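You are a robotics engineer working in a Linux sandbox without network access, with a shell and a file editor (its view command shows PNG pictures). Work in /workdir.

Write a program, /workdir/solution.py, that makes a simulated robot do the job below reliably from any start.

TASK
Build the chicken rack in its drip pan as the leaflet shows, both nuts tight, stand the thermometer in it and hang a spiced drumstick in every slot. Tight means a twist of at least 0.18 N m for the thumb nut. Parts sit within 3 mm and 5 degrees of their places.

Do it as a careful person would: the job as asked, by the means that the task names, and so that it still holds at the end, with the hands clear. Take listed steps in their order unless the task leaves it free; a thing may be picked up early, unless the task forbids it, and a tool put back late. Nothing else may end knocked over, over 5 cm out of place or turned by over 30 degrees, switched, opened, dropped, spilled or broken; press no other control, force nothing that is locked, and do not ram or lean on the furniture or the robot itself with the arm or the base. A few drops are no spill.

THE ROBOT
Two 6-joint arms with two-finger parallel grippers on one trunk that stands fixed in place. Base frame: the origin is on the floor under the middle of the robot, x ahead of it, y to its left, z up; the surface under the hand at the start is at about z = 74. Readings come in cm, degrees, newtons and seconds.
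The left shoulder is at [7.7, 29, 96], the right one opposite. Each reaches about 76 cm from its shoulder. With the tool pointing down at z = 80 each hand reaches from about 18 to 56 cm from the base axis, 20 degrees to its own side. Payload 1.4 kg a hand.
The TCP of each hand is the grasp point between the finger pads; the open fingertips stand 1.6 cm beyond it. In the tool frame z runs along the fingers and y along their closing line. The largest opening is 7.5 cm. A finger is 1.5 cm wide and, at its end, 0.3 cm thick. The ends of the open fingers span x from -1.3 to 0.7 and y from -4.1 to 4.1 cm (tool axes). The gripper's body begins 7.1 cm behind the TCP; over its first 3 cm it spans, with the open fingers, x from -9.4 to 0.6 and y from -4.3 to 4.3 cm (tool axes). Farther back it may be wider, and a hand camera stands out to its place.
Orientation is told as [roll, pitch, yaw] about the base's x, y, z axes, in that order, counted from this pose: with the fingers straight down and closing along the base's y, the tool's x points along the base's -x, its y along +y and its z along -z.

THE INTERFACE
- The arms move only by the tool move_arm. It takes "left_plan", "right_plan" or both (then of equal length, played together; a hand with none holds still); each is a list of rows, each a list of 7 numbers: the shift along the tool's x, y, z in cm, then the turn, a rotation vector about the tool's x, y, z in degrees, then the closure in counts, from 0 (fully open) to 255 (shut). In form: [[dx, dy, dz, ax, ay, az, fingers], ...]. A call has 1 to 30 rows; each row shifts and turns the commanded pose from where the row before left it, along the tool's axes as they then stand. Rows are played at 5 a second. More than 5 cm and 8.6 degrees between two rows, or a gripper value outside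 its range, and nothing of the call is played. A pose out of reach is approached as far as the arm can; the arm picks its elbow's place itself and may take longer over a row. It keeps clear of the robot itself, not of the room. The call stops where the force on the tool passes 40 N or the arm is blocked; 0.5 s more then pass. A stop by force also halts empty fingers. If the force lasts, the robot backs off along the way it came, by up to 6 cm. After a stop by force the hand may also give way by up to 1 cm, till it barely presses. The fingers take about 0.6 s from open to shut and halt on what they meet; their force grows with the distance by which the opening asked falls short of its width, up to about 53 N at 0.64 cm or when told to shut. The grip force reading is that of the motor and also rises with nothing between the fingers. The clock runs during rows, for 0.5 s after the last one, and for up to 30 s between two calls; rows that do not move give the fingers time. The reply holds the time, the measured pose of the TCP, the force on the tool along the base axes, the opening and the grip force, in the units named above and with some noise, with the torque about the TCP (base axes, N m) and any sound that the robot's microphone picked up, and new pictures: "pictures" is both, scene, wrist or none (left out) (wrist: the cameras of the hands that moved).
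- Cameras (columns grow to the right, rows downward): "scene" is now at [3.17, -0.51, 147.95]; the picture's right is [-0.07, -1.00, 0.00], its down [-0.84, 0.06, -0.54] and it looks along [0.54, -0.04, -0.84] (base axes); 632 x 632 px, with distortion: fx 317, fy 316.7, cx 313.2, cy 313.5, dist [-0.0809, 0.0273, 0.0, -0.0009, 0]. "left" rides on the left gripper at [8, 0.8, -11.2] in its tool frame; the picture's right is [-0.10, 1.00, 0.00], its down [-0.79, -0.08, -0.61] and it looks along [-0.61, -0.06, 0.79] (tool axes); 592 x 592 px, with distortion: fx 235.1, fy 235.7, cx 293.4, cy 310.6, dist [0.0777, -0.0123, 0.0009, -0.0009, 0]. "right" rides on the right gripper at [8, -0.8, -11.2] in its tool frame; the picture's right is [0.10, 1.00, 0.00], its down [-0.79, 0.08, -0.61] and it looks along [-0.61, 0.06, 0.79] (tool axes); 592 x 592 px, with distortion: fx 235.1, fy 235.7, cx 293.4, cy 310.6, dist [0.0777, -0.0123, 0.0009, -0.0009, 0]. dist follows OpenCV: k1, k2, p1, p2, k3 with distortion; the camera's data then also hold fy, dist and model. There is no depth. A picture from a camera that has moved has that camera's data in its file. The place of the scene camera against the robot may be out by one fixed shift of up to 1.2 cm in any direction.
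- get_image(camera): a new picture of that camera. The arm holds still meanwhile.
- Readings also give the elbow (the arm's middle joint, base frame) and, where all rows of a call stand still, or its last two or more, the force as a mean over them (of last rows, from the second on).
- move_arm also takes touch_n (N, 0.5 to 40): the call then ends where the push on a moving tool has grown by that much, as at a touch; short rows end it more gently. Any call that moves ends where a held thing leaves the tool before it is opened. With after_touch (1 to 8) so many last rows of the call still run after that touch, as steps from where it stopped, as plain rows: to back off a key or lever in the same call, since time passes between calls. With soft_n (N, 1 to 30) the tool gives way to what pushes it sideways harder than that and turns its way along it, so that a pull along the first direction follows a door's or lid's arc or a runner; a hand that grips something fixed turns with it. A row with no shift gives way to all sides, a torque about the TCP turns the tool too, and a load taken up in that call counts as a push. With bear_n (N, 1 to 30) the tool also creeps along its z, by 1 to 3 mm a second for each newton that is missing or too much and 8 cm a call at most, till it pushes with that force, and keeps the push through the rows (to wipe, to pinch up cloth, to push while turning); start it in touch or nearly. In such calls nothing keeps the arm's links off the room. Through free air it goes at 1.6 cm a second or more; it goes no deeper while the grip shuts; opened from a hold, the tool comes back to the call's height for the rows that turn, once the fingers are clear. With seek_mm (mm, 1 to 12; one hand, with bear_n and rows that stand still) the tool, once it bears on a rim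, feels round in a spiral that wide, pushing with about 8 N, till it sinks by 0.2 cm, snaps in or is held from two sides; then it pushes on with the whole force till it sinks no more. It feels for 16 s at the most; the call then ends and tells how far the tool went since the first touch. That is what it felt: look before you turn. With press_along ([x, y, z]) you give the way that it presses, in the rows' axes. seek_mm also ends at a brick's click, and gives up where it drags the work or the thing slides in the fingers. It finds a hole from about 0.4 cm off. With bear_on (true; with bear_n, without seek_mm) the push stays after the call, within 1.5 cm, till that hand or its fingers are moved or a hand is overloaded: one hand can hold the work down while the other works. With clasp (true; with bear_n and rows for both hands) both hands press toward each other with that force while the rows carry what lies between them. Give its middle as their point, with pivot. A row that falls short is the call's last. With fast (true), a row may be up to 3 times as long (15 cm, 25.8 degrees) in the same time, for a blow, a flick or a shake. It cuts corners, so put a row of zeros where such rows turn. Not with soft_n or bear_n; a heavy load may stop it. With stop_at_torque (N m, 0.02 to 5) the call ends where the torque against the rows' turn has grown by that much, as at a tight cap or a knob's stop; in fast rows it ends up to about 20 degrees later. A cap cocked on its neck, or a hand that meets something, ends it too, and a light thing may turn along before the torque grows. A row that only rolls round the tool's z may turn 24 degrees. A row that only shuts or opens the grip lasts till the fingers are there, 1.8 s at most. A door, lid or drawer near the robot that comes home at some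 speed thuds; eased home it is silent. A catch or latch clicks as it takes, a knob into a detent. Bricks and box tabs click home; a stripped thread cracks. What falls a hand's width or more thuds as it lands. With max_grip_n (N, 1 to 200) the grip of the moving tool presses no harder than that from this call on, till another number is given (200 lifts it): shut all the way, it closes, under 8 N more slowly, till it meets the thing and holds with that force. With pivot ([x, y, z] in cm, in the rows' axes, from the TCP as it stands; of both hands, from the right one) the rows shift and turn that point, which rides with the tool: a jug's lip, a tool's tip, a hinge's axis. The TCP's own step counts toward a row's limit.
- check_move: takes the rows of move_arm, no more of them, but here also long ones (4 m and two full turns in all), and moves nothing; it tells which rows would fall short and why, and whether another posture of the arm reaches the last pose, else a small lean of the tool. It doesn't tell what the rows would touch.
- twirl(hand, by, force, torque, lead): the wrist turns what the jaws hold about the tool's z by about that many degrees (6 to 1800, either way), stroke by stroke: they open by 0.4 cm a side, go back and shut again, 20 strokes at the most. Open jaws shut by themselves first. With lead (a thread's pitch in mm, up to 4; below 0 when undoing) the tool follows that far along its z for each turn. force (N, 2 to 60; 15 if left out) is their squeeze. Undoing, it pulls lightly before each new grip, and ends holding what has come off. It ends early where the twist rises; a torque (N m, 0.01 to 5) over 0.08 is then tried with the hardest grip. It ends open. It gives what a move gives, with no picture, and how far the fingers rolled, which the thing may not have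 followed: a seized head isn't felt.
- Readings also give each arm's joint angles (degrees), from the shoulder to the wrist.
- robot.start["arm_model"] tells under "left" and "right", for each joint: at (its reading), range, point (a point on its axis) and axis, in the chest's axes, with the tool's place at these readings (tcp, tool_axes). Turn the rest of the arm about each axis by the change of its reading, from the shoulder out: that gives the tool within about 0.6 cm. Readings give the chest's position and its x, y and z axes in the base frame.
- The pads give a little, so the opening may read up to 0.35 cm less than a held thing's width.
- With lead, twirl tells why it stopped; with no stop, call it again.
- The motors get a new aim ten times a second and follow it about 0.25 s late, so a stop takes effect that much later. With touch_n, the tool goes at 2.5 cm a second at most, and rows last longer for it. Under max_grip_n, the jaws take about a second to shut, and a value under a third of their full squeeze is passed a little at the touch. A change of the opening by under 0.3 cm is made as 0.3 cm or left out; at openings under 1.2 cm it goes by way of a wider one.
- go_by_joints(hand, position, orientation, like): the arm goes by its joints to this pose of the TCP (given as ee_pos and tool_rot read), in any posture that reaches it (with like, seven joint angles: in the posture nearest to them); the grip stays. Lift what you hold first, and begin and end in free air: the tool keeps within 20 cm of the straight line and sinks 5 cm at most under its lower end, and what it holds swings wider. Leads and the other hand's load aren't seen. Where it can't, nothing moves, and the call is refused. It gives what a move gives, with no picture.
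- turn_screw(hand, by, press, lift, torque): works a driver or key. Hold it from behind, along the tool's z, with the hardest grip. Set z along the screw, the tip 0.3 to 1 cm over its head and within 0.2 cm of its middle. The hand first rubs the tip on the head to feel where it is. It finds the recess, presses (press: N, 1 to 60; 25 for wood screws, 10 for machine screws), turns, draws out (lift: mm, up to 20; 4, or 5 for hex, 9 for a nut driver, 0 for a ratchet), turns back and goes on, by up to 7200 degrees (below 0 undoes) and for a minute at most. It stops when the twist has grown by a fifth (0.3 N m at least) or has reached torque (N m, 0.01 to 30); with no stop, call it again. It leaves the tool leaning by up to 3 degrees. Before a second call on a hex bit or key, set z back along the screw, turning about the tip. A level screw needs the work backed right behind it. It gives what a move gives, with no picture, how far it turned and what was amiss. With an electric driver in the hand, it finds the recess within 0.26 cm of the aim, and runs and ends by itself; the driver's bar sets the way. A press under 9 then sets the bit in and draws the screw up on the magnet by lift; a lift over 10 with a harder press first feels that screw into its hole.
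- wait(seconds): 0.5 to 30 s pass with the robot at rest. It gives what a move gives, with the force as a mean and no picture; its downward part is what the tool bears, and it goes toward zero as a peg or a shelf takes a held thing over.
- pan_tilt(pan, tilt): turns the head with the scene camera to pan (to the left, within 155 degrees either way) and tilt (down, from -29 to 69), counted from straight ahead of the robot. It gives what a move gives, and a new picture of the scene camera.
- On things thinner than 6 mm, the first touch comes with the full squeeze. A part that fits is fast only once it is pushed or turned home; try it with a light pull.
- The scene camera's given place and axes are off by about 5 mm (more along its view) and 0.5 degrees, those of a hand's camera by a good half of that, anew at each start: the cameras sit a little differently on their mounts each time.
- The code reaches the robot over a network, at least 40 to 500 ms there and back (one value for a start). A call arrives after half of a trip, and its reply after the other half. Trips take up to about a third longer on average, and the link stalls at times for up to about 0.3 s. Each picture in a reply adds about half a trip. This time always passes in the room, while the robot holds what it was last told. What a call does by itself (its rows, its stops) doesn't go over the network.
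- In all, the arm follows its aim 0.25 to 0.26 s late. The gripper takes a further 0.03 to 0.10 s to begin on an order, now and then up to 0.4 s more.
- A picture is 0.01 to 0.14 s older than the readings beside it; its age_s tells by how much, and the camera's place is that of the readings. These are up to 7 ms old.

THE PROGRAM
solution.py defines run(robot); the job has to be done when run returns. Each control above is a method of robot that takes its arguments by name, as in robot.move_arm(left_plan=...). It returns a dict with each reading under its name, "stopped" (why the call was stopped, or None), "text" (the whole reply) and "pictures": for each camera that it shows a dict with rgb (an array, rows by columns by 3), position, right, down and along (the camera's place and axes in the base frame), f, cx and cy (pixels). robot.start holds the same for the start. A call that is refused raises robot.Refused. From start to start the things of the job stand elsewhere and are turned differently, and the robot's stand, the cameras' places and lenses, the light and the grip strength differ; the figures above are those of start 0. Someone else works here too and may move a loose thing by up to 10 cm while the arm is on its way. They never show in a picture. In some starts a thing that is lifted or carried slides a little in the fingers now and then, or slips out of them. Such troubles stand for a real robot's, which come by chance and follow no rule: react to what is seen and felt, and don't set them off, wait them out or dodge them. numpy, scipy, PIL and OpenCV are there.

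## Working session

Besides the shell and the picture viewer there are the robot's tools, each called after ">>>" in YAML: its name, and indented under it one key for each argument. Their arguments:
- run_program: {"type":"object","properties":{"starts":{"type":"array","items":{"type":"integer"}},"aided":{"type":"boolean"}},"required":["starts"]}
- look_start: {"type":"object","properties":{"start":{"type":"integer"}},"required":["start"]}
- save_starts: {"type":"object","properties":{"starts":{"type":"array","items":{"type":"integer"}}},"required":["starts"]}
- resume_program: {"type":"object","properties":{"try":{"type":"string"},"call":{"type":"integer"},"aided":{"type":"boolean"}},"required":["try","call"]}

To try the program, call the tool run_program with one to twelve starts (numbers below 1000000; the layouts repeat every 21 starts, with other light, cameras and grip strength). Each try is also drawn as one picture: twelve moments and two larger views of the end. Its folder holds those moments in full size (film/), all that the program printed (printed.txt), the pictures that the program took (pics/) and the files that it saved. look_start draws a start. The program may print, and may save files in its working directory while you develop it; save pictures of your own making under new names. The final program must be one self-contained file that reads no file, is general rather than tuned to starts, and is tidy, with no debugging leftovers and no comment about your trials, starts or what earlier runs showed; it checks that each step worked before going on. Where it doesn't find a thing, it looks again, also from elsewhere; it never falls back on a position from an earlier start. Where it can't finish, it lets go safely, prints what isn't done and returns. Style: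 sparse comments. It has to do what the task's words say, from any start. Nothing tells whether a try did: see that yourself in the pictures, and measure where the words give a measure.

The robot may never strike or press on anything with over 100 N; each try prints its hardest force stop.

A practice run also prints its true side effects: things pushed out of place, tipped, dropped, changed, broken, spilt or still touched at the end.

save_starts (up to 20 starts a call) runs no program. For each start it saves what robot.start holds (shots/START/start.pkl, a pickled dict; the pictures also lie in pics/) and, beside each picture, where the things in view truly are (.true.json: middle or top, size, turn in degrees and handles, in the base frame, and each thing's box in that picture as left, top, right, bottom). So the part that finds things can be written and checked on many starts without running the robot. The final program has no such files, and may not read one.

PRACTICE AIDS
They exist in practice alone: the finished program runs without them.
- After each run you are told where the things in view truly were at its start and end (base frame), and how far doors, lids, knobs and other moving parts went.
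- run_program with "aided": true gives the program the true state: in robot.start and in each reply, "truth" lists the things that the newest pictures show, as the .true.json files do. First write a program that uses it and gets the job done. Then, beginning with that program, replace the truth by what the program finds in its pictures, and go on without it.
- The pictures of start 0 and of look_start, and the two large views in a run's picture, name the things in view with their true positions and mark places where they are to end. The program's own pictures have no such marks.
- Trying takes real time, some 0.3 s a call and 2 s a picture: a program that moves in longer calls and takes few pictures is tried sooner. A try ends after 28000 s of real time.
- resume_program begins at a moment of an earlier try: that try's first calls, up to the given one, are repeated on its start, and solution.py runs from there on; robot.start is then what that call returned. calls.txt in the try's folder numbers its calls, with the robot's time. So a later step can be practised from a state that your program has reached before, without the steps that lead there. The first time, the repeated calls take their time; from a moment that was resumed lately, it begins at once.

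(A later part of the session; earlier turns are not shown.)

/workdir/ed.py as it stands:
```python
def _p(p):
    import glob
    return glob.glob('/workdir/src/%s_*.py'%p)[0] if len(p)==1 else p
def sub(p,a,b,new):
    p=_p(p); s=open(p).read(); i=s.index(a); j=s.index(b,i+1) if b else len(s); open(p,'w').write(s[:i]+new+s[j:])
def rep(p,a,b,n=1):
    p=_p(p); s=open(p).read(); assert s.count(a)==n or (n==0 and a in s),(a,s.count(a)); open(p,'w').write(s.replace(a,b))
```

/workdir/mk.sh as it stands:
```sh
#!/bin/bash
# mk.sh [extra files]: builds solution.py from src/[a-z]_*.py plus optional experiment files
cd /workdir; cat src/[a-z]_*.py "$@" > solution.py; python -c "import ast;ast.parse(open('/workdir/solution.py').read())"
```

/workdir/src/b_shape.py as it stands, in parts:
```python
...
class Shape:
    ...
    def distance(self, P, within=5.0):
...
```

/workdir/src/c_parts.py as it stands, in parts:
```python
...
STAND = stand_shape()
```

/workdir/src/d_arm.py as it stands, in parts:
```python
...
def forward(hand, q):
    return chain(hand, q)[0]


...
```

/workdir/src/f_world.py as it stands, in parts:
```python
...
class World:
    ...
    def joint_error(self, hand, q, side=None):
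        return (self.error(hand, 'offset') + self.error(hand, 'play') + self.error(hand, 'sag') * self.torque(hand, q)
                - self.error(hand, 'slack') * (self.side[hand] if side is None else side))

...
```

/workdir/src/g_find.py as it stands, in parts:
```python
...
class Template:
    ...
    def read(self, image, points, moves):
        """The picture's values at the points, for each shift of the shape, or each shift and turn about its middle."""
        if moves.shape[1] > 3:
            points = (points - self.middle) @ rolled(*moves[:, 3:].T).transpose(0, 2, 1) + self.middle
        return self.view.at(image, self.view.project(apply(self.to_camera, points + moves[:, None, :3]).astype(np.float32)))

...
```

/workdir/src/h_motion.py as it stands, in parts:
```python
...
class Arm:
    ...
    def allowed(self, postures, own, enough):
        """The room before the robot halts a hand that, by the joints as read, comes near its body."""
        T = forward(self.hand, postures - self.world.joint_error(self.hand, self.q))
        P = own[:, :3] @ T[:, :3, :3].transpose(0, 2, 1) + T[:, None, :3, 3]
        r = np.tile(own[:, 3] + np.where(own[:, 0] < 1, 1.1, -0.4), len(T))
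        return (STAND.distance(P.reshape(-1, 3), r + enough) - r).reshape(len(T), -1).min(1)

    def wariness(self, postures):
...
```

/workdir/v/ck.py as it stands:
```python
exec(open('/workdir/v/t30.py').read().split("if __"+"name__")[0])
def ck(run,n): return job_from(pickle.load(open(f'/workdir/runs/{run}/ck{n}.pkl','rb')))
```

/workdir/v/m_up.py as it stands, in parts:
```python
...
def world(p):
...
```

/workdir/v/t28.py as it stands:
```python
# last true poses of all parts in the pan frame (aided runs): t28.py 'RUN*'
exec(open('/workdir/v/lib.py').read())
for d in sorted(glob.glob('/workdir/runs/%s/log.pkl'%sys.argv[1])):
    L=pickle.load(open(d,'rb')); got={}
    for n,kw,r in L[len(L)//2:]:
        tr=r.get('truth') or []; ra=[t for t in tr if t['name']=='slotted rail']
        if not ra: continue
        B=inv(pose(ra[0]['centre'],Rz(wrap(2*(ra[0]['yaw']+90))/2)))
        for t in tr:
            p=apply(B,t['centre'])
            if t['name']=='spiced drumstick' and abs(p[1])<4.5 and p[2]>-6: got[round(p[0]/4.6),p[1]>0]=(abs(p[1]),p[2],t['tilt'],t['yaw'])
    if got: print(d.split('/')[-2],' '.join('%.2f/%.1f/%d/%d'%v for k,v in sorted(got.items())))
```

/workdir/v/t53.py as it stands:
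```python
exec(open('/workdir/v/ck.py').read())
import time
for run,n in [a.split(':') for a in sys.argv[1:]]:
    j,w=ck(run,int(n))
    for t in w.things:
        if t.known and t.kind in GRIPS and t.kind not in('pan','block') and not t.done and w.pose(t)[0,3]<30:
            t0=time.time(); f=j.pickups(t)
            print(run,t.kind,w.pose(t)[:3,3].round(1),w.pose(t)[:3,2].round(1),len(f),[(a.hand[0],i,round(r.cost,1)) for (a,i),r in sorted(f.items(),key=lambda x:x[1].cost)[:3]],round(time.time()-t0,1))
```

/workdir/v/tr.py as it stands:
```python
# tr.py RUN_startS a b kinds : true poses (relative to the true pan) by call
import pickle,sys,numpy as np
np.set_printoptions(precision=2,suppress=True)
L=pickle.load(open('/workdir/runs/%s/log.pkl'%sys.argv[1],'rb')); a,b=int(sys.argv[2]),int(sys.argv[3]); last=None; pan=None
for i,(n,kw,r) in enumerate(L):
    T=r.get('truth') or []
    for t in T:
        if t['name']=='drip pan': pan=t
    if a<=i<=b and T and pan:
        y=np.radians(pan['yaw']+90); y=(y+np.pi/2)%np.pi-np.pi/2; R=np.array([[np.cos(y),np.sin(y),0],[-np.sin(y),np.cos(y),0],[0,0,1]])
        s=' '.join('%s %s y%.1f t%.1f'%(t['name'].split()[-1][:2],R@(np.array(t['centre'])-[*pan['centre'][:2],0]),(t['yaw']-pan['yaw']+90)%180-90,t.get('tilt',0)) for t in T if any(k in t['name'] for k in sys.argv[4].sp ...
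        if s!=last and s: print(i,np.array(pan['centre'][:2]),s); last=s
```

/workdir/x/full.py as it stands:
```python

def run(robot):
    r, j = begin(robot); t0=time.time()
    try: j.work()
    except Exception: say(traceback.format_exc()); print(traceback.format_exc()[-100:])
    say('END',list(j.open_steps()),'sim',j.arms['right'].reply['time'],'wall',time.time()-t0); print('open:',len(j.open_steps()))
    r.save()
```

```bash
cd /workdir && python - <<'E'
exec(open('ed.py').read())
sub('h','''        T = forward(self.hand, postures - self.world.joint_error(self.hand, self.q))''','''        return (STAND.distance(P.reshape''','''        T = forward(self.hand, postures - self.world.joint_error(self.hand, self.q))
        own = own[(own[:, 0] < 1) & (own[:, 2] < -4)]
        P = own[:, :3] @ T[:, :3, :3].transpose(0, 2, 1) + T[:, None, :3, 3]
        r = np.tile(own[:, 3] + 1.1, len(T))
''')
E
./mk.sh x/dev.py x/full.py; v/py v/t53.py 035_start67:22 035_start67:334 035_start67:730 035_start67:894 035_start67:914 035_start81:22 2>&1 | sed 's/np.float64//g'; ls runs/035_start81/ck* | head -3
```

```text
035_start67 upright [ 22.8 -44.9  74. ] [-0.  0.  1.] 16 [('r', 45, (0.4)), ('r', 0, (0.4)), ('r', 46, (0.4))] 0.1
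035_start67 nut [ 17.3 -40.9  74. ] [0. 0. 1.] 0 [] 1.0
035_start67 drumstick [27.5 14.3 76.7] [ 0.   1.  -0.1] 34 [('r', 76, (0.7)), ('l', 58, (0.7)), ('r', 75, (0.7))] 0.4
035_start67 drumstick [ 22.6 -26.   76.7] [-0.1 -1.  -0.1] 13 [('l', 73, (1.3)), ('r', 59, (2.5)), ('r', 58, (2.5))] 0.4
035_start67 drumstick [ 29.6 -26.3  76.7] [-0.  -1.  -0.1] 24 [('r', 58, (1.1)), ('r', 57, (1.2)), ('r', 78, (1.2))] 0.4
035_start67 drumstick [20.6 14.5 76.7] [ 0.   1.  -0.1] 18 [('l', 57, (1.9)), ('l', 58, (2.0)), ('r', 76, (2.0))] 0.3
035_start67 nut [ 17.3 -40.8  74. ] [ 0. -0.  1.] 2 [('r', 21, (1.4)), ('r', 19, (1.6))] 0.4
035_start67 drumstick [27.4 14.3 76.7] [ 0.   1.  -0.1] 36 [('r', 76, (0.7)), ('l', 58, (0.7)), ('r', 75, (0.7))] 0.3
035_start67 drumstick [ 22.6 -26.   76.7] [-0.  -1.  -0.1] 18 [('l', 73, (1.3)), ('r', 59, (2.6)), ('r', 58, (2.7))] 0.4
035_start67 drumstick [ 29.6 -26.3  76.7] [-0.  -1.  -0.1] 38 [('r', 83, (1.0)), ('r', 38, (1.2)), ('r', 58, (1.2))] 0.4
035_start67 drumstick [20.5 14.5 76.7] [ 0.   1.  -0.1] 17 [('l', 57, (2.0)), ('l', 58, (2.0)), ('r', 76, (2.1))] 0.3
035_start67 drumstick [27.3 14.3 76.7] [ 0.   1.  -0.1] 36 [('r', 76, (0.7)), ('l', 58, (0.7)), ('r', 75, (0.7))] 0.3
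035_start67 drumstick [ 22.4 -26.   76.7] [-0.  -1.  -0.1] 18 [('l', 73, (1.3)), ('r', 59, (2.7)), ('r', 58, (2.8))] 0.4
035_start67 drumstick [20.4 14.5 76.7] [ 0.   1.  -0.1] 16 [('l', 57, (2.0)), ('l', 58, (2.0)), ('r', 76, (2.1))] 0.3
035_start67 drumstick [20.3 14.5 76.7] [ 0.   1.  -0.1] 16 [('l', 57, (2.0)), ('l', 58, (2.0)), ('r', 76, (2.1))] 0.3
035_start67 drumstick [20.3 14.5 76.7] [ 0.   1.  -0.1] 16 [('r', 76, (2.1)), ('r', 75, (2.2)), ('r', 74, (2.2))] 0.3
Traceback (most recent call last):
  File "/workdir/v/t53.py", line 4, in <module>
    j,w=ck(run,int(n))
        ~~^^^^^^^^^^^^
  File "<string>", line 2, in ck
FileNotFoundError: [Errno 2] No such file or directory: '/workdir/runs/035_start81/ck22.pkl'
runs/035_start81/ck190.pkl
runs/035_start81/ck222.pkl
runs/035_start81/ck256.pkl
```

```bash
cd /workdir && v/py v/t28.py '035*' | cut -c1-220
```

```text
035_start63 3.16/-5.2/0/6 3.20/-5.2/0/162 3.25/-5.2/0/7 3.22/-5.2/0/6 3.33/-5.2/0/6 3.12/-5.2/0/147 3.31/-5.2/0/19 3.25/-5.2/0/126 3.38/-5.2/0/31
035_start65 3.23/-5.2/0/-159 3.08/-5.2/0/-14 3.46/-5.2/0/-170 3.14/-5.2/0/-26 3.20/-5.2/0/177 3.20/-5.2/0/-2 3.14/-5.2/0/178 3.26/-5.2/0/10 3.28/-5.2/0/154 3.32/-5.2/0/23
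035_start66 3.28/-5.2/0/177 3.22/-5.2/0/-3 3.45/-5.2/0/32 3.17/-5.2/0/-27 3.30/-5.2/0/177 3.20/-5.2/0/9 3.25/-5.2/0/142 3.25/-5.2/0/21 3.11/-5.2/0/141 3.39/-5.2/0/21
035_start67 3.35/-5.2/0/-170 3.15/-5.2/0/-170 3.25/-5.2/0/-14 3.24/-5.2/0/178 3.24/-5.2/0/-2 3.46/-5.2/0/-170 3.34/-5.2/0/10 3.42/-5.2/0/153 3.25/-5.2/0/10
035_start68 3.44/-5.2/0/-179 3.26/-5.2/0/1 3.32/-5.2/0/169 3.18/-5.2/0/13 3.20/-5.2/0/-179 3.30/-5.2/0/14 3.18/-5.2/0/157 3.22/-5.2/0/26 3.36/-5.2/0/132 3.34/-5.2/0/25
035_start69 3.36/-5.2/0/176 3.42/-5.2/0/-28 3.21/-5.2/0/164 3.36/-5.2/0/-17 3.32/-5.2/0/-172 3.22/-5.2/0/7 3.37/-5.2/0/152 3.19/-5.2/0/20 3.33/-5.2/0/128 3.34/-5.2/0/32
035_start72 3.16/-5.2/0/-169 3.14/-5.2/0/-24 3.18/-5.2/0/167 3.22/-5.2/0/-25 3.20/-5.2/0/179 3.30/-5.2/0/11 3.22/-5.2/0/143 3.28/-5.2/0/23 3.34/-5.2/0/119 3.26/-5.2/0/23
035_start73 3.21/-5.2/0/159 3.10/-5.2/0/39 3.17/-5.2/0/159 3.16/-5.2/0/16 3.10/-5.2/0/171 3.21/-5.2/0/15 3.25/-5.2/0/147 3.27/-5.2/0/27 3.28/-5.2/0/123 3.22/-5.2/0/28
035_start75 3.16/-5.2/0/-158 3.44/-5.2/0/-26 3.18/-5.2/0/-169 3.12/-5.2/0/-1 3.20/-5.2/0/-170 3.20/-5.2/0/11 3.42/-5.2/0/71 3.28/-5.2/0/23 3.24/-5.2/0/154 3.46/-5.2/0/24
035_start77 3.20/-5.2/0/180 3.40/-5.2/0/-24 3.30/-5.2/0/180 3.50/-5.2/0/-24 3.20/-5.2/0/168 3.30/-5.2/0/12 3.40/-5.2/0/180 3.20/-5.2/0/24 3.20/-5.2/0/144 3.20/-5.2/0/24
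035_start83 3.30/-5.2/0/-168 3.10/-5.2/0/12 3.40/-5.2/0/168 3.20/-5.2/0/-24 3.50/-5.2/0/180 3.20/-5.2/0/12 3.50/-5.2/0/156 3.20/-5.2/0/24 3.30/-5.2/0/144 3.30/-5.2/0/24
```

```bash
cd /workdir && cat v/t28.py; tail -30 runs/035_start63/dbg.txt | cut -c1-150
```

```text
# last true poses of all parts in the pan frame (aided runs): t28.py 'RUN*'
exec(open('/workdir/v/lib.py').read())
for d in sorted(glob.glob('/workdir/runs/%s/log.pkl'%sys.argv[1])):
    L=pickle.load(open(d,'rb')); got={}
    for n,kw,r in L[len(L)//2:]:
        tr=r.get('truth') or []; ra=[t for t in tr if t['name']=='slotted rail']
        if not ra: continue
        B=inv(pose(ra[0]['centre'],Rz(wrap(2*(ra[0]['yaw']+90))/2)))
        for t in tr:
            p=apply(B,t['centre'])
            if t['name']=='spiced drumstick' and abs(p[1])<4.5 and p[2]>-6: got[round(p[0]/4.6),p[1]>0]=(abs(p[1]),p[2],t['tilt'],t['yaw'])
    if got: print(d.split('/')[-2],' '.join('%.2f/%.1f/%d/%d'%v for k,v in sorted(got.items())))
 845 jaws (0, 18) 2.16 14.9
 847 see l inn 0.29  d9 | dr 0.78 moved 0.04/0.4 [-0.08  0.07  0.23]
 850 see l inn 0.09  d | pa 0.85 moved 0.03/0.1 | dr 0.80 moved 0.06/0.5 [0.02 0.19 0.03]
 852 see l inn 0.05  d | pa 0.81 moved 0.02/0.0 | dr 0.81 moved 0.03/0.3 [ 0.06  0.19 -0.05]
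 853   in [ 0.08  0.01  0.92 -0.08 -0.2   0.29] [-1.4  1.3 -0.9]
 858 see l inn 0.08  d | pa 0.83 moved 0.04/0.0 | dr 0.82 moved 0.16/1.0 [-0.02  0.29  0.09]
 858   hung [ 0.05  0.09  0.03  0.94 -0.31 -0.  ] [0.   0.03 0.  ]
 858 STEP drumstick 10 1627.5 1822.6
 858 DETOUR drumstick 2s left w 1.25 2.9 at [64. 19. 77.] q [ 12.  62.  64.  28.  79. -77.] to [55. 13. 77.] q [19. 63. 58. 45. 94. 17.] cost 2.1 0.8 
 863 see l inn 0.10 pa7 d | dr 1.00 moved 0.01/0.1 [-0.01  0.12  0.03]
 865 see l inn 0.06 pa8 d | dr 0.98 moved 0.01/0.0 [-0.    0.12  0.03]
 867 see l inn 0.08 pa8 d | dr 0.97 moved 0.01/0.1 [0.01 0.11 0.03]
 868 jaws (0, 18) 1.56 14.8
 869   touched 41 [-0.29  0.97 -0.88] [ 0.5  0.8 -0.7] 61.0
 870 see l inn 0.08 pa8 d | dr 0.95 moved 0.01/0.8 [0.03 0.13 0.15]
 872 see l inn 0.08 pa8 d | dr 0.91 moved 0.01/0.3 [0.02 0.12 0.1 ]
 878 see l inn 0.09 pa8 d | dr 0.97 moved 0.25/0.9 [-0.11  0.12  0.16]
 878 PLAN drumstick 1s left w 2.25 3.9 at [52. 14. 77.] q [ 24.  42. 114. -20. 107.  17.] to [36.  3. 91.] q [21. 39. 90. 62. 42. 77.] cost 1.1 1.3 2.
 882 see l inn 0.10 pa8 d | dr 0.93 moved 0.01/0.1 [-0.1   0.11  0.16]
 884 see l inn 0.03 pa8 d | dr 1.00 moved 0.01/0.2 [-0.11  0.11  0.16]
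 886 see l inn 0.06 pa8 d | dr 0.80 moved 0.01/0.1 [-0.12  0.11  0.16]
 888 settle [0.14 0.07 0.06] [ 0.22 -0.02  0.15] [-0.02  0.03 -0.05]
 889 jaws (0, 18) 2.19 14.8
 891 see l inn 0.03 pa8 d | dr 1.00 moved 0.05/0.6 [-0.18  0.1   0.16]
 894 see l inn 0.14  d | pa 0.80 moved 0.01/0.0 | dr 0.87 moved 0.02/0.2 [0.08 0.18 0.09]
 896 see l inn 0.04  d | pa 0.81 moved 0.00/0.0 | dr 1.00 moved 0.01/0.1 [0.07 0.19 0.13]
 897   in [ 0.06 -0.08  1.08 -0.26 -0.1   0.04] [-1.8  1.3 -0.5]
 902 see l inn 0.13 bl9 d | pa 0.82 moved 0.02/0.0 | dr 1.00 moved 0.07/0.2 [0.09 0.07 0.07]
 902   hung [ 0.04 -0.12  0.    0.09 -0.18 -0.  ] [-0.   -0.07  0.  ]
 904 END [] sim 1627.5 wall 2665.0650882720947
```

```bash
cd /workdir && python v/tr.py 035_start63 894 905 drumstick,rail 2>&1 | tail -12 | cut -c1-400; tail -c 1500 runs/035_start63/printed.txt
```

```text
894 [45.  -2.5] ra [-0.1  -0.01 90.2 ] y0.0 t0.0 dr [ 0.05  3.32 85.  ] y-78.0 t0.0 dr [ 9.1   3.37 85.  ] y-53.0 t0.0 dr [ 4.58  3.3  85.  ] y-65.0 t0.0 dr [-4.56  3.24 85.  ] y-77.0 t0.0 dr [-9.21  7.28 85.8 ] y-78.0 t0.0 dr [ 9.19 -3.26 85.  ] y42.0 t0.0 dr [ 4.65 -3.13 85.  ] y63.0 t0.0 dr [-0.16 -3.23 85.  ] y-78.0 t0.0 dr [-4.69 -3.21 85.  ] y78.0 t0.0 dr [-10.14  -4.89  85.  ] y73.0 t6.0
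895 [45.  -2.5] ra [-0.1  -0.01 90.2 ] y0.0 t0.0 dr [ 0.05  3.32 85.  ] y-78.0 t0.0 dr [ 9.1   3.37 85.  ] y-53.0 t0.0 dr [ 4.58  3.3  85.  ] y-65.0 t0.0 dr [-4.56  3.24 85.  ] y-77.0 t0.0 dr [-9.33  5.55 85.9 ] y-78.0 t1.0 dr [ 9.19 -3.26 85.  ] y42.0 t0.0 dr [ 4.65 -3.13 85.  ] y63.0 t0.0 dr [-0.16 -3.23 85.  ] y-78.0 t0.0 dr [-4.69 -3.21 85.  ] y78.0 t0.0 dr [-10.14  -4.89  85.  ] y73.0 t6.0
897 [45.  -2.5] ra [-0.1  -0.01 90.2 ] y0.0 t0.0 dr [ 0.05  3.32 85.  ] y-78.0 t0.0 dr [ 9.1   3.37 85.  ] y-53.0 t0.0 dr [ 4.58  3.3  85.  ] y-65.0 t0.0 dr [-4.56  3.24 85.  ] y-77.0 t0.0 dr [-9.17  3.06 86.2 ] y-78.0 t1.0 dr [ 9.19 -3.26 85.  ] y42.0 t0.0 dr [ 4.65 -3.13 85.  ] y63.0 t0.0 dr [-0.16 -3.23 85.  ] y-78.0 t0.0 dr [-4.69 -3.21 85.  ] y78.0 t0.0 dr [-10.14  -4.89  85.  ] y73.0 t6.0
898 [45.  -2.5] ra [-0.1  -0.01 90.2 ] y0.0 t0.0 dr [ 0.05  3.32 85.  ] y-78.0 t0.0 dr [ 9.1   3.37 85.  ] y-53.0 t0.0 dr [ 4.58  3.3  85.  ] y-65.0 t0.0 dr [-4.56  3.24 85.  ] y-77.0 t0.0 dr [-9.27  3.05 85.8 ] y-78.0 t1.0 dr [ 9.19 -3.26 85.  ] y42.0 t0.0 dr [ 4.65 -3.13 85.  ] y63.0 t0.0 dr [-0.16 -3.23 85.  ] y-78.0 t0.0 dr [-4.69 -3.21 85.  ] y78.0 t0.0 dr [-10.14  -4.89  85.  ] y73.0 t6.0
900 [45.  -2.5] ra [-0.1  -0.01 90.2 ] y0.0 t0.0 dr [ 0.05  3.32 85.  ] y-78.0 t0.0 dr [ 9.1   3.37 85.  ] y-53.0 t0.0 dr [ 4.58  3.3  85.  ] y-65.0 t0.0 dr [-4.56  3.24 85.  ] y-77.0 t0.0 dr [-9.28  3.15 85.  ] y-78.0 t0.0 dr [ 9.19 -3.26 85.  ] y42.0 t0.0 dr [ 4.65 -3.13 85.  ] y63.0 t0.0 dr [-0.16 -3.23 85.  ] y-78.0 t0.0 dr [-4.69 -3.21 85.  ] y78.0 t0.0 dr [-10.14  -4.89  85.  ] y73.0 t6.0
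open: 0
```

```bash
cd /workdir && ls runs/035_start63/film | tail -5; python -c "
from PIL import Image
im=Image.open('runs/035_start63/film.png'); print(im.size)"
```

```text
07_898s.png
08_1092s.png
09_1294s.png
10_1770s.png
11_1920s.png
(1280, 1000)
```

```bash
cd /workdir; python v/tr.py 035_start63 850 894 drumstick 2>&1 | python -c "
import sys,re
for l in sys.stdin:
    m=re.findall(r'dr \[([^\]]*)\] (y\S+ t\S+)',l)
    print(l.split()[0],[(a,b) for a,b in m if float(a.split()[0])<-7 and -9<float(a.split()[1])<0])
"; sed -n '850,895p' runs/035_start63/calls.txt | cut -c1-100 | head -50
```

```text
850 [('-10.14  -4.89  85.  ', 'y73.0 t6.0')]
851 [('-10.14  -4.89  85.  ', 'y73.0 t6.0')]
853 [('-10.14  -4.89  85.  ', 'y73.0 t6.0')]
854 [('-10.14  -4.89  85.  ', 'y73.0 t6.0')]
856 [('-10.14  -4.89  85.  ', 'y73.0 t6.0')]
868 [('-10.14  -4.89  85.  ', 'y73.0 t6.0')]
869 [('-10.14  -4.89  85.  ', 'y73.0 t6.0')]
871 [('-10.14  -4.89  85.  ', 'y73.0 t6.0')]
872 [('-10.14  -4.89  85.  ', 'y73.0 t6.0')]
873 [('-10.14  -4.89  85.  ', 'y73.0 t6.0')]
874 [('-10.14  -4.89  85.  ', 'y73.0 t6.0')]
876 [('-10.14  -4.89  85.  ', 'y73.0 t6.0')]
889 [('-10.14  -4.89  85.  ', 'y73.0 t6.0')]
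890 [('-10.14  -4.89  85.  ', 'y73.0 t6.0')]
892 [('-10.14  -4.89  85.  ', 'y73.0 t6.0')]
893 [('-10.14  -4.89  85.  ', 'y73.0 t6.0')]
894 [('-10.14  -4.89  85.  ', 'y73.0 t6.0')]
850 1809.7 s get_image
851 1812.1 s move_arm
852 1812.4 s get_image
853 1815.6 s move_arm
854 1817.5 s move_arm
855 1818.5 s move_arm
856 1819.8 s move_arm
857 1822.6 s move_arm
858 1822.9 s get_image
859 1826.7 s move_arm
860 1829.8 s move_arm
861 1833.6 s move_arm
862 1837.5 s move_arm
863 1837.8 s get_image
864 1840.4 s move_arm
865 1840.7 s get_image
866 1843.2 s move_arm
867 1843.5 s get_image
868 1845.9 s move_arm
869 1848.5 s move_arm
870 1848.9 s get_image
871 1855.0 s move_arm
872 1855.3 s get_image
873 1858.0 s move_arm
874 1859.9 s move_arm
875 1860.9 s move_arm
876 1862.1 s move_arm
877 1865.3 s move_arm
878 1865.6 s get_image
879 1868.0 s move_arm
880 1873.7 s move_arm
881 1875.9 s move_arm
882 1876.3 s get_image
883 1878.7 s move_arm
884 1879.0 s get_image
885 1881.5 s move_arm
886 1881.9 s get_image
887 1884.2 s move_arm
888 1886.3 s move_arm
889 1888.3 s move_arm
890 1890.9 s move_arm
891 1891.3 s get_image
892 1895.8 s move_arm
893 1898.5 s move_arm
894 1898.8 s get_image
895 1901.2 s move_arm
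```

View /workdir/runs/035_start63/film.png

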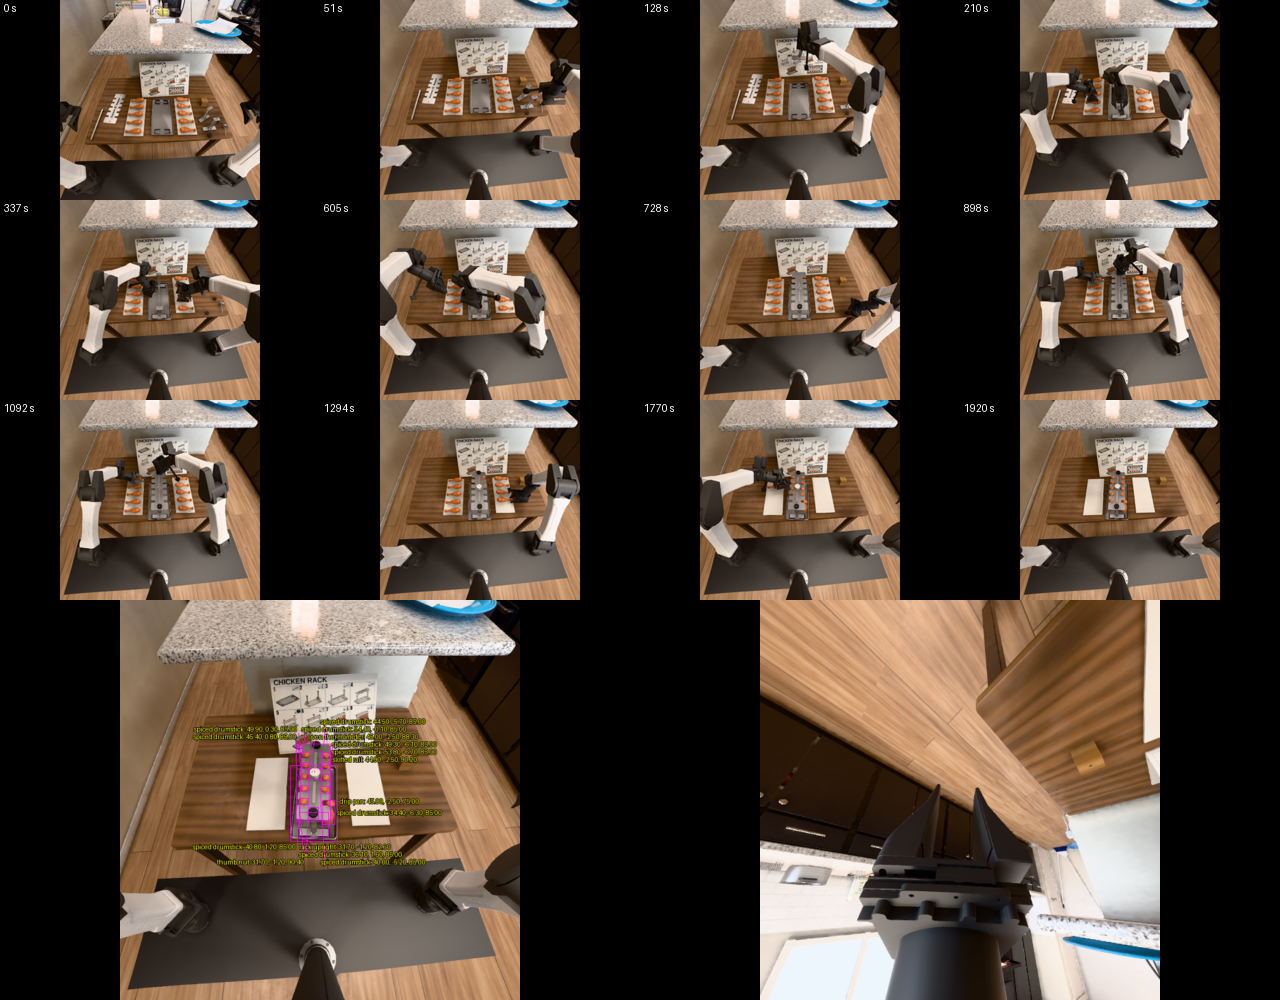

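```bash
cd /workdir && grep -n "STEP drumstick [3456]" runs/035_start63/dbg.txt; a=$(grep "STEP drumstick 5" runs/035_start63/dbg.txt | head -1 | awk '{print $1}'); b=$(grep "STEP drumstick 6" runs/035_start63/dbg.txt | head -1| awk '{print $1}'); v/lg 035_start63 $a $((b+3)) 190;  python v/tr.py 035_start63 $a 850 drumstick 2>&1 | python -c "
import sys,re
last=None
for l in sys.stdin:
    m=re.findall(r'dr \[([^\]]*)\] (y\S+ t\S+)',l)
    o=[(a,b) for a,b in m if float(a.split()[0])<-7 and -9<float(a.split()[1])<0]
    if o!=last: print(l.split()[0],o)
    last=o
"; sed -n '/def hang_drumstick/,$p' src/l_job.py
```

```text
391: 626 STEP drumstick 3 1333.8 1319.3
403: 658 STEP drumstick 3 1412.0 1343.8
419: 689 STEP drumstick 4 1468.5 1454.4
432: 717 STEP drumstick 5 1531.2 1478.8
454: 762 STEP drumstick 6 1618.3 1478.8
 717 see r 0.07 | pa 0.81 0.02/0.0 | dr 0.98 0.07/0.7 [-0.04 -0.19 0.07]
 717 hung [-0.02 0.06 0.02 -0.52 0.41 -0.] [0. 0.03 0.]
 717 STEP drumstick 5 1531.2 1478.8
 717 DETOUR drumstick 2s right w 1.25 2.9 at [63. -26. 77.] q [4. 59. 69. 26. 77. -82.] to [55. -24. 77.] q [7. 59. 65. 42. 84. -20.] cost 2.1 0.8 7.1
 721 see r 0.14 | dr 1.00 0.01/0.0 [-0.03 0.11 0.02]
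 723 see r 0.14 | dr 1.00 0.01/0.1 [-0.03 0.12 0.02]
 725 see r 0.13 | dr 1.00 0.02/0.0 [-0.01 0.12 0.02]
 726 jaws (0, 18) 1.33 15.4
 728 see r 0.10 | dr 0.93 0.01/0.3 [-0.02 0.12 0.21]
 730 see r 0.18 | dr 0.93 0.01/0.1 [0.04 0.09 0.13]
 736 see r 0.10 | dr 1.00 0.26/1.6 [0.05 0.09 0.16]
 736 PLAN drumstick 1s right w 2.25 3.9 at [53. -25. 77.] q [1. 40. 117. -22. 72. -17.] to [35. -7. 91.] q [14. 22. 116. 38. 42. 96.] cost 1.1 1.3 2.3
 740 see r 0.12 | dr 0.87 0.06/0.1 [0. 0.1 0.16]
 742 see r 0.16 | dr 0.80 0.01/0.1 [0. 0.09 0.16]
 744 see r 0.07 | dr 0.76 0.01/0.0 [-0. 0.08 0.15]
 745 jaws (0, 18) 2.19 14.7
 747 see r 0.07 | dr -1.00 0.01/0.0 [-0.01 -0.01 0.17]
 750 see r 0.02 | pa 0.85 0.03/0.0 | dr -1.00 0.00/0.0 [0.11 -0.22 0.23]
 752 see r 0.10 | pa 0.80 0.01/0.0 | dr -1.00 0.00/0.0 [0.06 -0.27 0.21]
 754 settle [-0.13 -0.01 -0.04] [0.12 0.05 0.02] [-0.05 0.02 0.02]
 755 in [-0.47 -0.63 0.98 -0.35 1.8 -0.32] [-3.8 -5.7 1.3]
 757 in [-0.6 -0.02 0.86 -0.5 1.93 0.06] [-2.9 -5. 0.7]
 762 see r 0.11 | pa 0.73 1.08/3.0 | dr -1.00 0.00/0.0 [1.09 1.43 0.05]
 762 hung [0. 0.04 0. 0. 0. -0.] [-0. 0.04 0.]
 762 STEP drumstick 6 1618.3 1478.8
 762 PLAN drumstick 1s left w 2.25 3.9 at [43. 21. 77.] q [-0. 41. 106. 34. 74. 88.] to [53. 1. 91.] q [21. 37. 113. -46. 53. -7.] cost 1.0 1.2 2.2
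717 []
749 [('-9.23 -7.29 85.7 ', 'y66.0 t1.0')]
750 [('-9.33 -7.3  85.7 ', 'y66.0 t1.0')]
751 [('-9.42 -5.6  85.7 ', 'y66.0 t0.0')]
753 [('-9.23 -5.49 85.7 ', 'y66.0 t1.0')]
754 [('-9.42 -5.6  85.7 ', 'y66.0 t0.0')]
755 [('-9.61 -4.86 85.8 ', 'y68.0 t1.0')]
756 [('-9.5  -4.95 85.6 ', 'y69.0 t0.0')]
757 [('-9.64 -4.93 85.6 ', 'y69.0 t1.0')]
758 [('-9.65 -4.83 85.6 ', 'y69.0 t2.0')]
760 [('-10.14  -4.89  85.  ', 'y73.0 t6.0')]
    def hang_drumstick(self, side, x):
        def goal(out=KNOB_OUT, height=0.0):
            T = self.world.pose(self.world.one('rail'))
            return pose(apply(T, (x, side * out, 0)) + (HANG + height) * Z, Rz(heading(T[:, 0]) + 90))

        neck, unsure = 3.6 * Z, self.retrying
        for _ in range(3):
            arm = self.bring('drumstick', lambda: [goal(out, 0.9) for out in (7.5, 5, KNOB_OUT)])
            world, thing, cameras, taken = self.world, arm.load, [arm.hand], arm.load.local
            self.confirm(cameras, self.pan, thing)
            unsure += norm(gap(taken, thing.local, neck)[:3]) > 0.3
            if not self.slid(taken):
                break
        if unsure:
            cameras = self.watch(arm, apply(world.pose(thing), [KNOB * Z, 0 * Z, -4 * Z]))
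            world.unsettle(thing, 0.3)
            self.confirm(cameras[::-1], self.pan, thing)
        for _ in range(2):
            if norm(self.miss(goal(5.8, 0.9), neck) / np.repeat([1, 12], 3)) > 0.8:
                arm.glide(self.aim(goal(5.8, 0.9)))
                self.confirm(cameras, self.pan, thing)
        arm.settle(self.aim(goal(5.8, 0.9)), apply(thing.local, neck), (0.1, 0.3, 0.15, 4, 4, 5))
        arm.glide(self.aim(goal(height=0.9)), 0.5, 0 * Z)
        say('  in', self.miss(goal(), neck), arm.force)  # DEV
        for _ in range(2):
            miss = self.miss(goal(), KNOB * Z)[:3] * [0, 1, 0]
            if 0.15 < norm(miss) < 0.7:
                arm.glide(self.aim(goal(KNOB_OUT + 0.8, 0.9)), 0.5, 0 * Z)
                arm.glide(self.aim(shifted(goal(height=0.9), -0.7 * miss)), 0.5, 0 * Z)
                say('  in', self.miss(goal(), neck), arm.force)  # DEV
        if (abs(self.miss(goal(), KNOB * Z)[:2]) > (0.6, 0.28 + 0.05 * self.retrying)).any():
            raise Trouble('the drumstick did not go into its slot')
        self.level(goal(height=0.2), neck)
        off = self.miss(goal(), KNOB * Z)[:3] * [0, 1, 0]
        self.let_go(self.pan)
        world.put(thing, shifted(goal(), off), np.zeros(6), self.pan)
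        world.loosen(thing, (0.1, 0.2, 0.1, 2, 2, 0), about=apply(goal(), KNOB * Z))
        for _ in range(2):
            self.confirm(cameras, self.pan, thing)
            say('  hung', gap(goal(), world.pose(thing), KNOB * Z), off)  # DEV
            if (abs(gap(goal(), world.pose(thing), KNOB * Z)[:3]) < (0.5, 0.35 + 0.3 * self.retrying, 0.5)).all():
                thing.done = True
                return
            cameras = self.watch(arm, apply(goal(), [KNOB * Z, 0 * Z, -4 * Z]))
            world.unsettle(thing, 0.2)
        raise Trouble('the drumstick does not hang right')

    def steps(self):
        """The leaflet's steps: their names, the part and where it ends in the pan, and what does it."""
        ends = {1: 'far', -1: 'near'}
        for end in (1, -1):
            yield 'the %s upright' % ends[end], 'upright', (end * SPAN, 0, FLOOR), functools.partial(self.fit_upright, end)
        yield 'the brace', 'brace', (0, 0, FLOOR + FOOT + 0.6), self.fit_brace
        yield 'the rail', 'rail', (0, 0, RAIL), self.fit_rail
        for end in (-1, 1):
            yield 'the %s nut' % ends[end], 'nut', (end * SPAN, 0, RAIL + PLATE), functools.partial(self.fit_nut, end)
        yield 'the thermometer', 'thermometer', (0, 0, RAIL + BOSS - 2.95), self.fit_thermometer
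        for n, (side, x) in enumerate(itertools.product((-1, 1), SLOTS[::-1]), 1):
            yield 'drumstick %d' % n, 'drumstick', (x, side * KNOB_OUT, RAIL + HANG), functools.partial(self.hang_drumstick, side, x)

    def open_steps(self):
        parts = [(name, self.rack_part(kind, point), action) for name, kind, point, action in self.steps()]
        steps = {name: action for name, part, action in parts if not (part and part.done)}
        if self.home is not None and 'the thermometer' not in steps:
            return {'putting back the block': self.put_back, **steps}
        return steps

    def attempt(self, action):
        try:
            action()
            return True
        except (Trouble, self.robot.Refused, ValueError, IndexError) as trouble:
            self.trouble = trouble
            say('TROUBLE', trouble, [f.name + str(f.lineno) for f in traceback.extract_tb(trouble.__traceback__)[1:] if f.name[-1] != '2'])  # DEV
            return False

    def work(self):
        for hand in HANDS:
            self.world.see_fingers(self.world.view(hand, self.robot.start['pictures'][hand]))
        if any(self.attempt(self.survey) for _ in range(3)):
            for thing in self.world.things:
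                if thing.kind in GRIPS and not thing.known:
                    self.attempt(functools.partial(self.seek, thing))
            self.build()

    def build(self):
        """Works through the steps; one that keeps failing is left out, unless the rack does not stand without it."""
        tries = collections.Counter()
        while True:
            steps = [step for step in self.open_steps().items() if tries[step[0]] < TRIES or step[0].endswith(FRAME)]
            if not steps or tries[steps[0][0]] == TRIES:
                break
            name, action = steps[0]
            self.retrying, tries[name] = tries[name], tries[name] + 1
            say('STEP', name, self.arms['right'].reply['time'], self.arms['left'].reply['time']); checkpoint(self, name)  # DEV
            if self.attempt(self.place_pan) and self.attempt(action):
                for arm in self.arms.values():
                    arm.mishaps.clear()
            else:
                any(self.attempt(lambda: self.recover(isinstance(self.trouble, Dropped), self.retrying % 2)) for _ in range(2))
        if self.hop:
            self.attempt(self.discard)
        for arm in self.arms.values():
            self.attempt(functools.partial(self.park, arm))
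```

```bash
cd /workdir && v/py v/show.py 035_start63 500 744 747 752 762 && sed -n '/def match/,$p' src/f_world.py
```

```text
    def match(self, views, things, skip=(), search=True):
        """Fits what is in sight to the pictures; gives, for each whole and each of the things, the edges found and sought."""
        sums = collections.defaultdict(lambda: np.zeros(2))
        for view in views:
            for m in self.then(view).see(view, skip, search):
                sums[whole(m.thing, things)] += math.sqrt(m.length.sum()) * np.array([m.firm, FAINT.get(m.thing.kind, 1)])
        return sums

    def follow(self, views, things, tries=(0.1, 0.1, 0.2, 0.2, 0.3, 0.3, 0.5, 0.5, 0.8, 0.8)):
        """Gives the share of edges found for what is in sight; the given things are sought nearby if they fit badly."""
        for thing in things:
            self.unsettle(thing, 0.02)
        before = self.state()
        seen = {t: found / sought for t, (found, sought) in self.match(views, things).items() if sought > 2.5}
        doubtful = [t for t in things if seen.get(t, 1) < SURE]
        if doubtful:
            self.restore(before)
            self.match(views, things, [t for t in self.things if t in doubtful or t.parent in doubtful])
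        for thing in doubtful:
            before, first, others = self.state(), thing.local, [t for t in self.things if whole(t, doubtful) is not thing]
            found, shown = self.match(views, doubtful, others)[thing] + [0, 1e-9]
            best, sunk = (found / shown + 0.06, self.state()), self.overlap(thing) + 0.05
            for k, size in enumerate(tries):
                if best[0] < SURE + 0.04:
                    self.restore(before)
                    self.unsettle(thing, size, size * (k % 2))
                    self.match(views[::-1 if k % 2 else 1], doubtful, others)
                    state, slide = self.state(), norm(gap(first, thing.local, apply(inv(first), PAD))[:3])
                    found, sought = self.match(views, doubtful, others, False)[thing]
                    score = (found + 0.2 * max(shown - sought, 0)) / max(shown, sought, 2.5)
                    score -= 0.05 * (size + min(slide, 2) * (thing.parent in HANDS)) + 0.7 * max(self.overlap(thing) - sunk, 0)
                    if score > max(best[0], SEEN):
                        best = score, state
            self.restore(best[1])
            seen[thing] = best[0]
        return seen

    def choose(self, views, thing, poses, bonus):
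        """Gives a thing the one of several poses that fits best, the first with a bonus; tells its score and number."""
        before, others, results = self.state(), [t for t in self.things if t is not thing], []
        for k, T in enumerate(poses):
            self.restore(before)
            self.put(thing, T, np.array([0.05, 0.15, 0.08, 1, 0.3, 0.7]), thing.parent)
            found, sought = self.match(views, [thing], others)[thing]
            results.append((found / max(sought, 2.5) + bonus * (k == 0), k, self.state()))
        say('  choose', np.array([r[0] for r in results]))  # DEV
        self.restore(max(results)[2])
        return max(results)[:2]

    def then(self, view):
        """The same room, with the arms as they stood for that picture."""
        past = copy.copy(self)
        past.q, past.side, past.width, past.head = view.readings
        return past

    def view(self, camera, picture):
        view = View(camera, picture)
        if camera == 'scene':
            self.head = view.told
        else:
            self.note(camera, view.told @ inv(self.mount[camera]), self.q[camera], 0.1)
        view.readings = dict(self.q), dict(self.side), dict(self.width), self.head
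        return view

    def hidden(self, camera, eye, P, but=None):
        out = self.behind_robot(camera, eye, P)
        for t in self.things:
            if t.known and t is not but:
                B = inv(self.pose(t))
                out |= t.shape.hides(apply(B, eye), apply(B, P))
        return out

    def behind_robot(self, camera, eye, P):
        out = STAND.hides(eye, P, 1.0 * (camera == 'scene'))
        for h in HANDS:
            T, (_, points, axes) = self.pose(h), chain(h, self.joints(h))
            grow = 0.1 if h == camera else 0.4
            out |= gripper_shape(round(self.width[h], 1)).hides(apply(inv(T), eye), apply(inv(T), P), grow)
            if h != camera:
                balls, D = arm_balls(h, points, axes) - eye, P - eye
                t = np.clip(balls @ D.T / (D * D).sum(1), 0, 1)
                out |= (np.linalg.norm(t[..., None] * D - balls[:, None], axis=2) < ARM_RADII[:, None]).any(0)
        return out

    def matches(self, view, skip):
        C, K = self.camera(view.camera)
        found = []
        for t in self.things:
            if t.known and t not in skip and (t.kind != 'table' or view.camera == 'scene'):
                T, J = self.frame(t)
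                M = inv(C) @ T
                E = t.shape.outline(inv(M)[:3, 3])
                E = E[view.inside(apply(M, E[:, :3]))]
                ends = view.project(apply(M, E[:, :3] + E[:, 3:6])) - view.project(apply(M, E[:, :3]))
                share = np.clip(np.linalg.norm(ends, axis=1) / 2.5, 1e-3, 1)
                E[:, 3:6] /= share[:, None]
                E = E[np.diff(np.floor(np.cumsum(share)), prepend=0) > 0]
                found.append(Match(t, t.shape, E, M, J - adjoint(inv(M)) @ K))
        if not found:
            return []
        hidden = self.hidden(view.camera, C[:3, 3], np.vstack([apply(C @ m.relative, m.points[:, :3]) for m in found]))
        for m, mask in zip(found, np.split(hidden, np.cumsum([len(m.points) for m in found]))):
            m.points = m.points[~mask]
        return [m for m in found if len(m.points) >= 8]

    def see_fingers(self, view):
        """Learns from the open fingers in the picture how a hand's camera sits on its mount."""
        hand, i = view.camera, self.slots[view.camera, 'mount']
        mount, shape = self.mount[hand] @ twist(self.x[i]), gripper_shape(OPEN)
        J = np.zeros((6, self.size))
        J[:, i] = -adjoint(mount)
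        match = Match(None, shape, np.c_[shape.edges[:, :9], shape.edges[:, 12]], inv(mount), J)
        self.fit(view, [match], 0.6)
        return match.firm

    def see(self, view, skip=(), search=True):
        matches = self.matches(view, skip)
        if matches:
            self.fit(view, matches, 0.4, search)
        return matches

    def fit(self, view, matches, enough, search=True):
        J = np.vstack([m.J for m in matches])
        jitter = []
        for m in matches:
            P = m.points[:, :3]
            shift = 0.3 * m.shape.rough + 0.15 * norm(apply(m.relative, P.mean(0))) / view.f[0]
            A = adjoint(pose(P.mean(0))) * np.repeat([shift, math.degrees(shift / (norm(P.std(0)) + 0.5))], 3)
            jitter.append(A @ A.T)
        S = J @ self.P @ J.T + block_diag(*jitter)
        blocks = [slice(6 * k, 6 * k + 6) for k in range(len(matches))]
        x, eye = np.zeros(len(S)), np.eye(len(S))

        def solve(x, reach, use):
            H, g = np.zeros_like(S), np.zeros(len(S))
            for m, i in zip(matches, blocks):
                m.linearise(view, x[i])
                own, pull = m.measure(view, np.full(len(m.points), reach))
                if use(m):
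                    H[i, i], g[i] = own, pull + own @ x[i]
            cov = np.linalg.solve(eye + S @ H, S)
            return cov @ g, cov, H

        # First the errors that shift the whole picture, then those of single things.
        x = self.search(view, matches, blocks, x, S) if search else x
        own = {m: self.P[m.thing.slot, m.thing.slot] if m.thing else S for m in matches}
        steady = [m for m in matches if not search or np.mean(m.spread(own[m])) < 3] or matches
        for reach in (6, 4, 3):
            x, cov, _ = solve(x, reach, lambda m: m in steady and (reach > 3 or m.share > 0.25))
        for m, i in zip(matches, blocks):
            if m not in steady:
                x = self.search(view, [m], [i], x, cov)
        for reach in (4, 3, 2.2):
            x, _, _ = solve(x, reach, lambda m: True)
        for reach in (2, 1.8):
            x, _, H = solve(x, reach, lambda m: m.firm > enough)
        if sum(m.length.sum() * (m.share - enough) for m in matches) > 0:
            G = self.P @ J.T
            self.correct(G @ np.linalg.solve(S, x), G @ np.linalg.solve(eye + H @ S, H) @ G.T)
        else:
            for m in matches:
                m.firm = min(m.firm, enough)

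    def search(self, view, matches, blocks, start, cov):
        """A random search, narrowing round by round, for the likely errors that lay the edges on the picture's."""
        values, vectors = np.linalg.eigh((cov + cov.T) / 2)
        root = vectors * np.sqrt(np.maximum(values, 0))
        for m, i in zip(matches, blocks):
            m.linearise(view, start[i])
        flow = np.vstack([m.flow @ root[i] for m, i in zip(matches, blocks)])
        pick = self.rng.permutation(len(flow))[:350]
        uv, normal, length, look = (np.concatenate(v)[pick] for v in zip(
            *[(m.uv, m.normal, m.length, m.points[:, 9]) for m in matches]))
        _, sizes, ways = np.linalg.svd(np.einsum('ni,nij->nj', normal, flow[pick]), full_matrices=False)
        sizes = sizes[:8] / math.sqrt(len(pick))
        sizes = sizes[sizes > 0.6]
        if not len(sizes):
            return start
        ways = ways[:len(sizes)]
        flow = (flow[pick] @ ways.T).reshape(-1, len(sizes))
        weights = (field_weights(normal, look) * (length / length.sum())[:, None]).astype(np.float32).ravel()
        best = np.zeros((1, len(sizes)))
        for blur, step in ((5, 99), (5, 6), (2.5, 4), (2.5, 2), (1.2, 1.5), (1.2, 0.7)):
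            blur = min(blur, 5 if sizes[0] > 5 else 2.5 if sizes[0] > 2 else 1.2)
            steps = self.rng.normal(size=(400, len(sizes))) * np.minimum(1.2, step / sizes / math.sqrt(len(sizes)))
            tries = np.r_[best, best[self.rng.integers(len(best), size=400)] + steps]
            seen = view.at(view.edge_field(blur), uv + (tries @ flow.T).reshape(len(tries), -1, 2))
            score = seen.reshape(len(tries), -1) @ weights - 0.004 * (tries ** 2).sum(1)
            best = tries[np.argsort(-score)[:12]]
        return start + root @ ways.T @ best[0]
```

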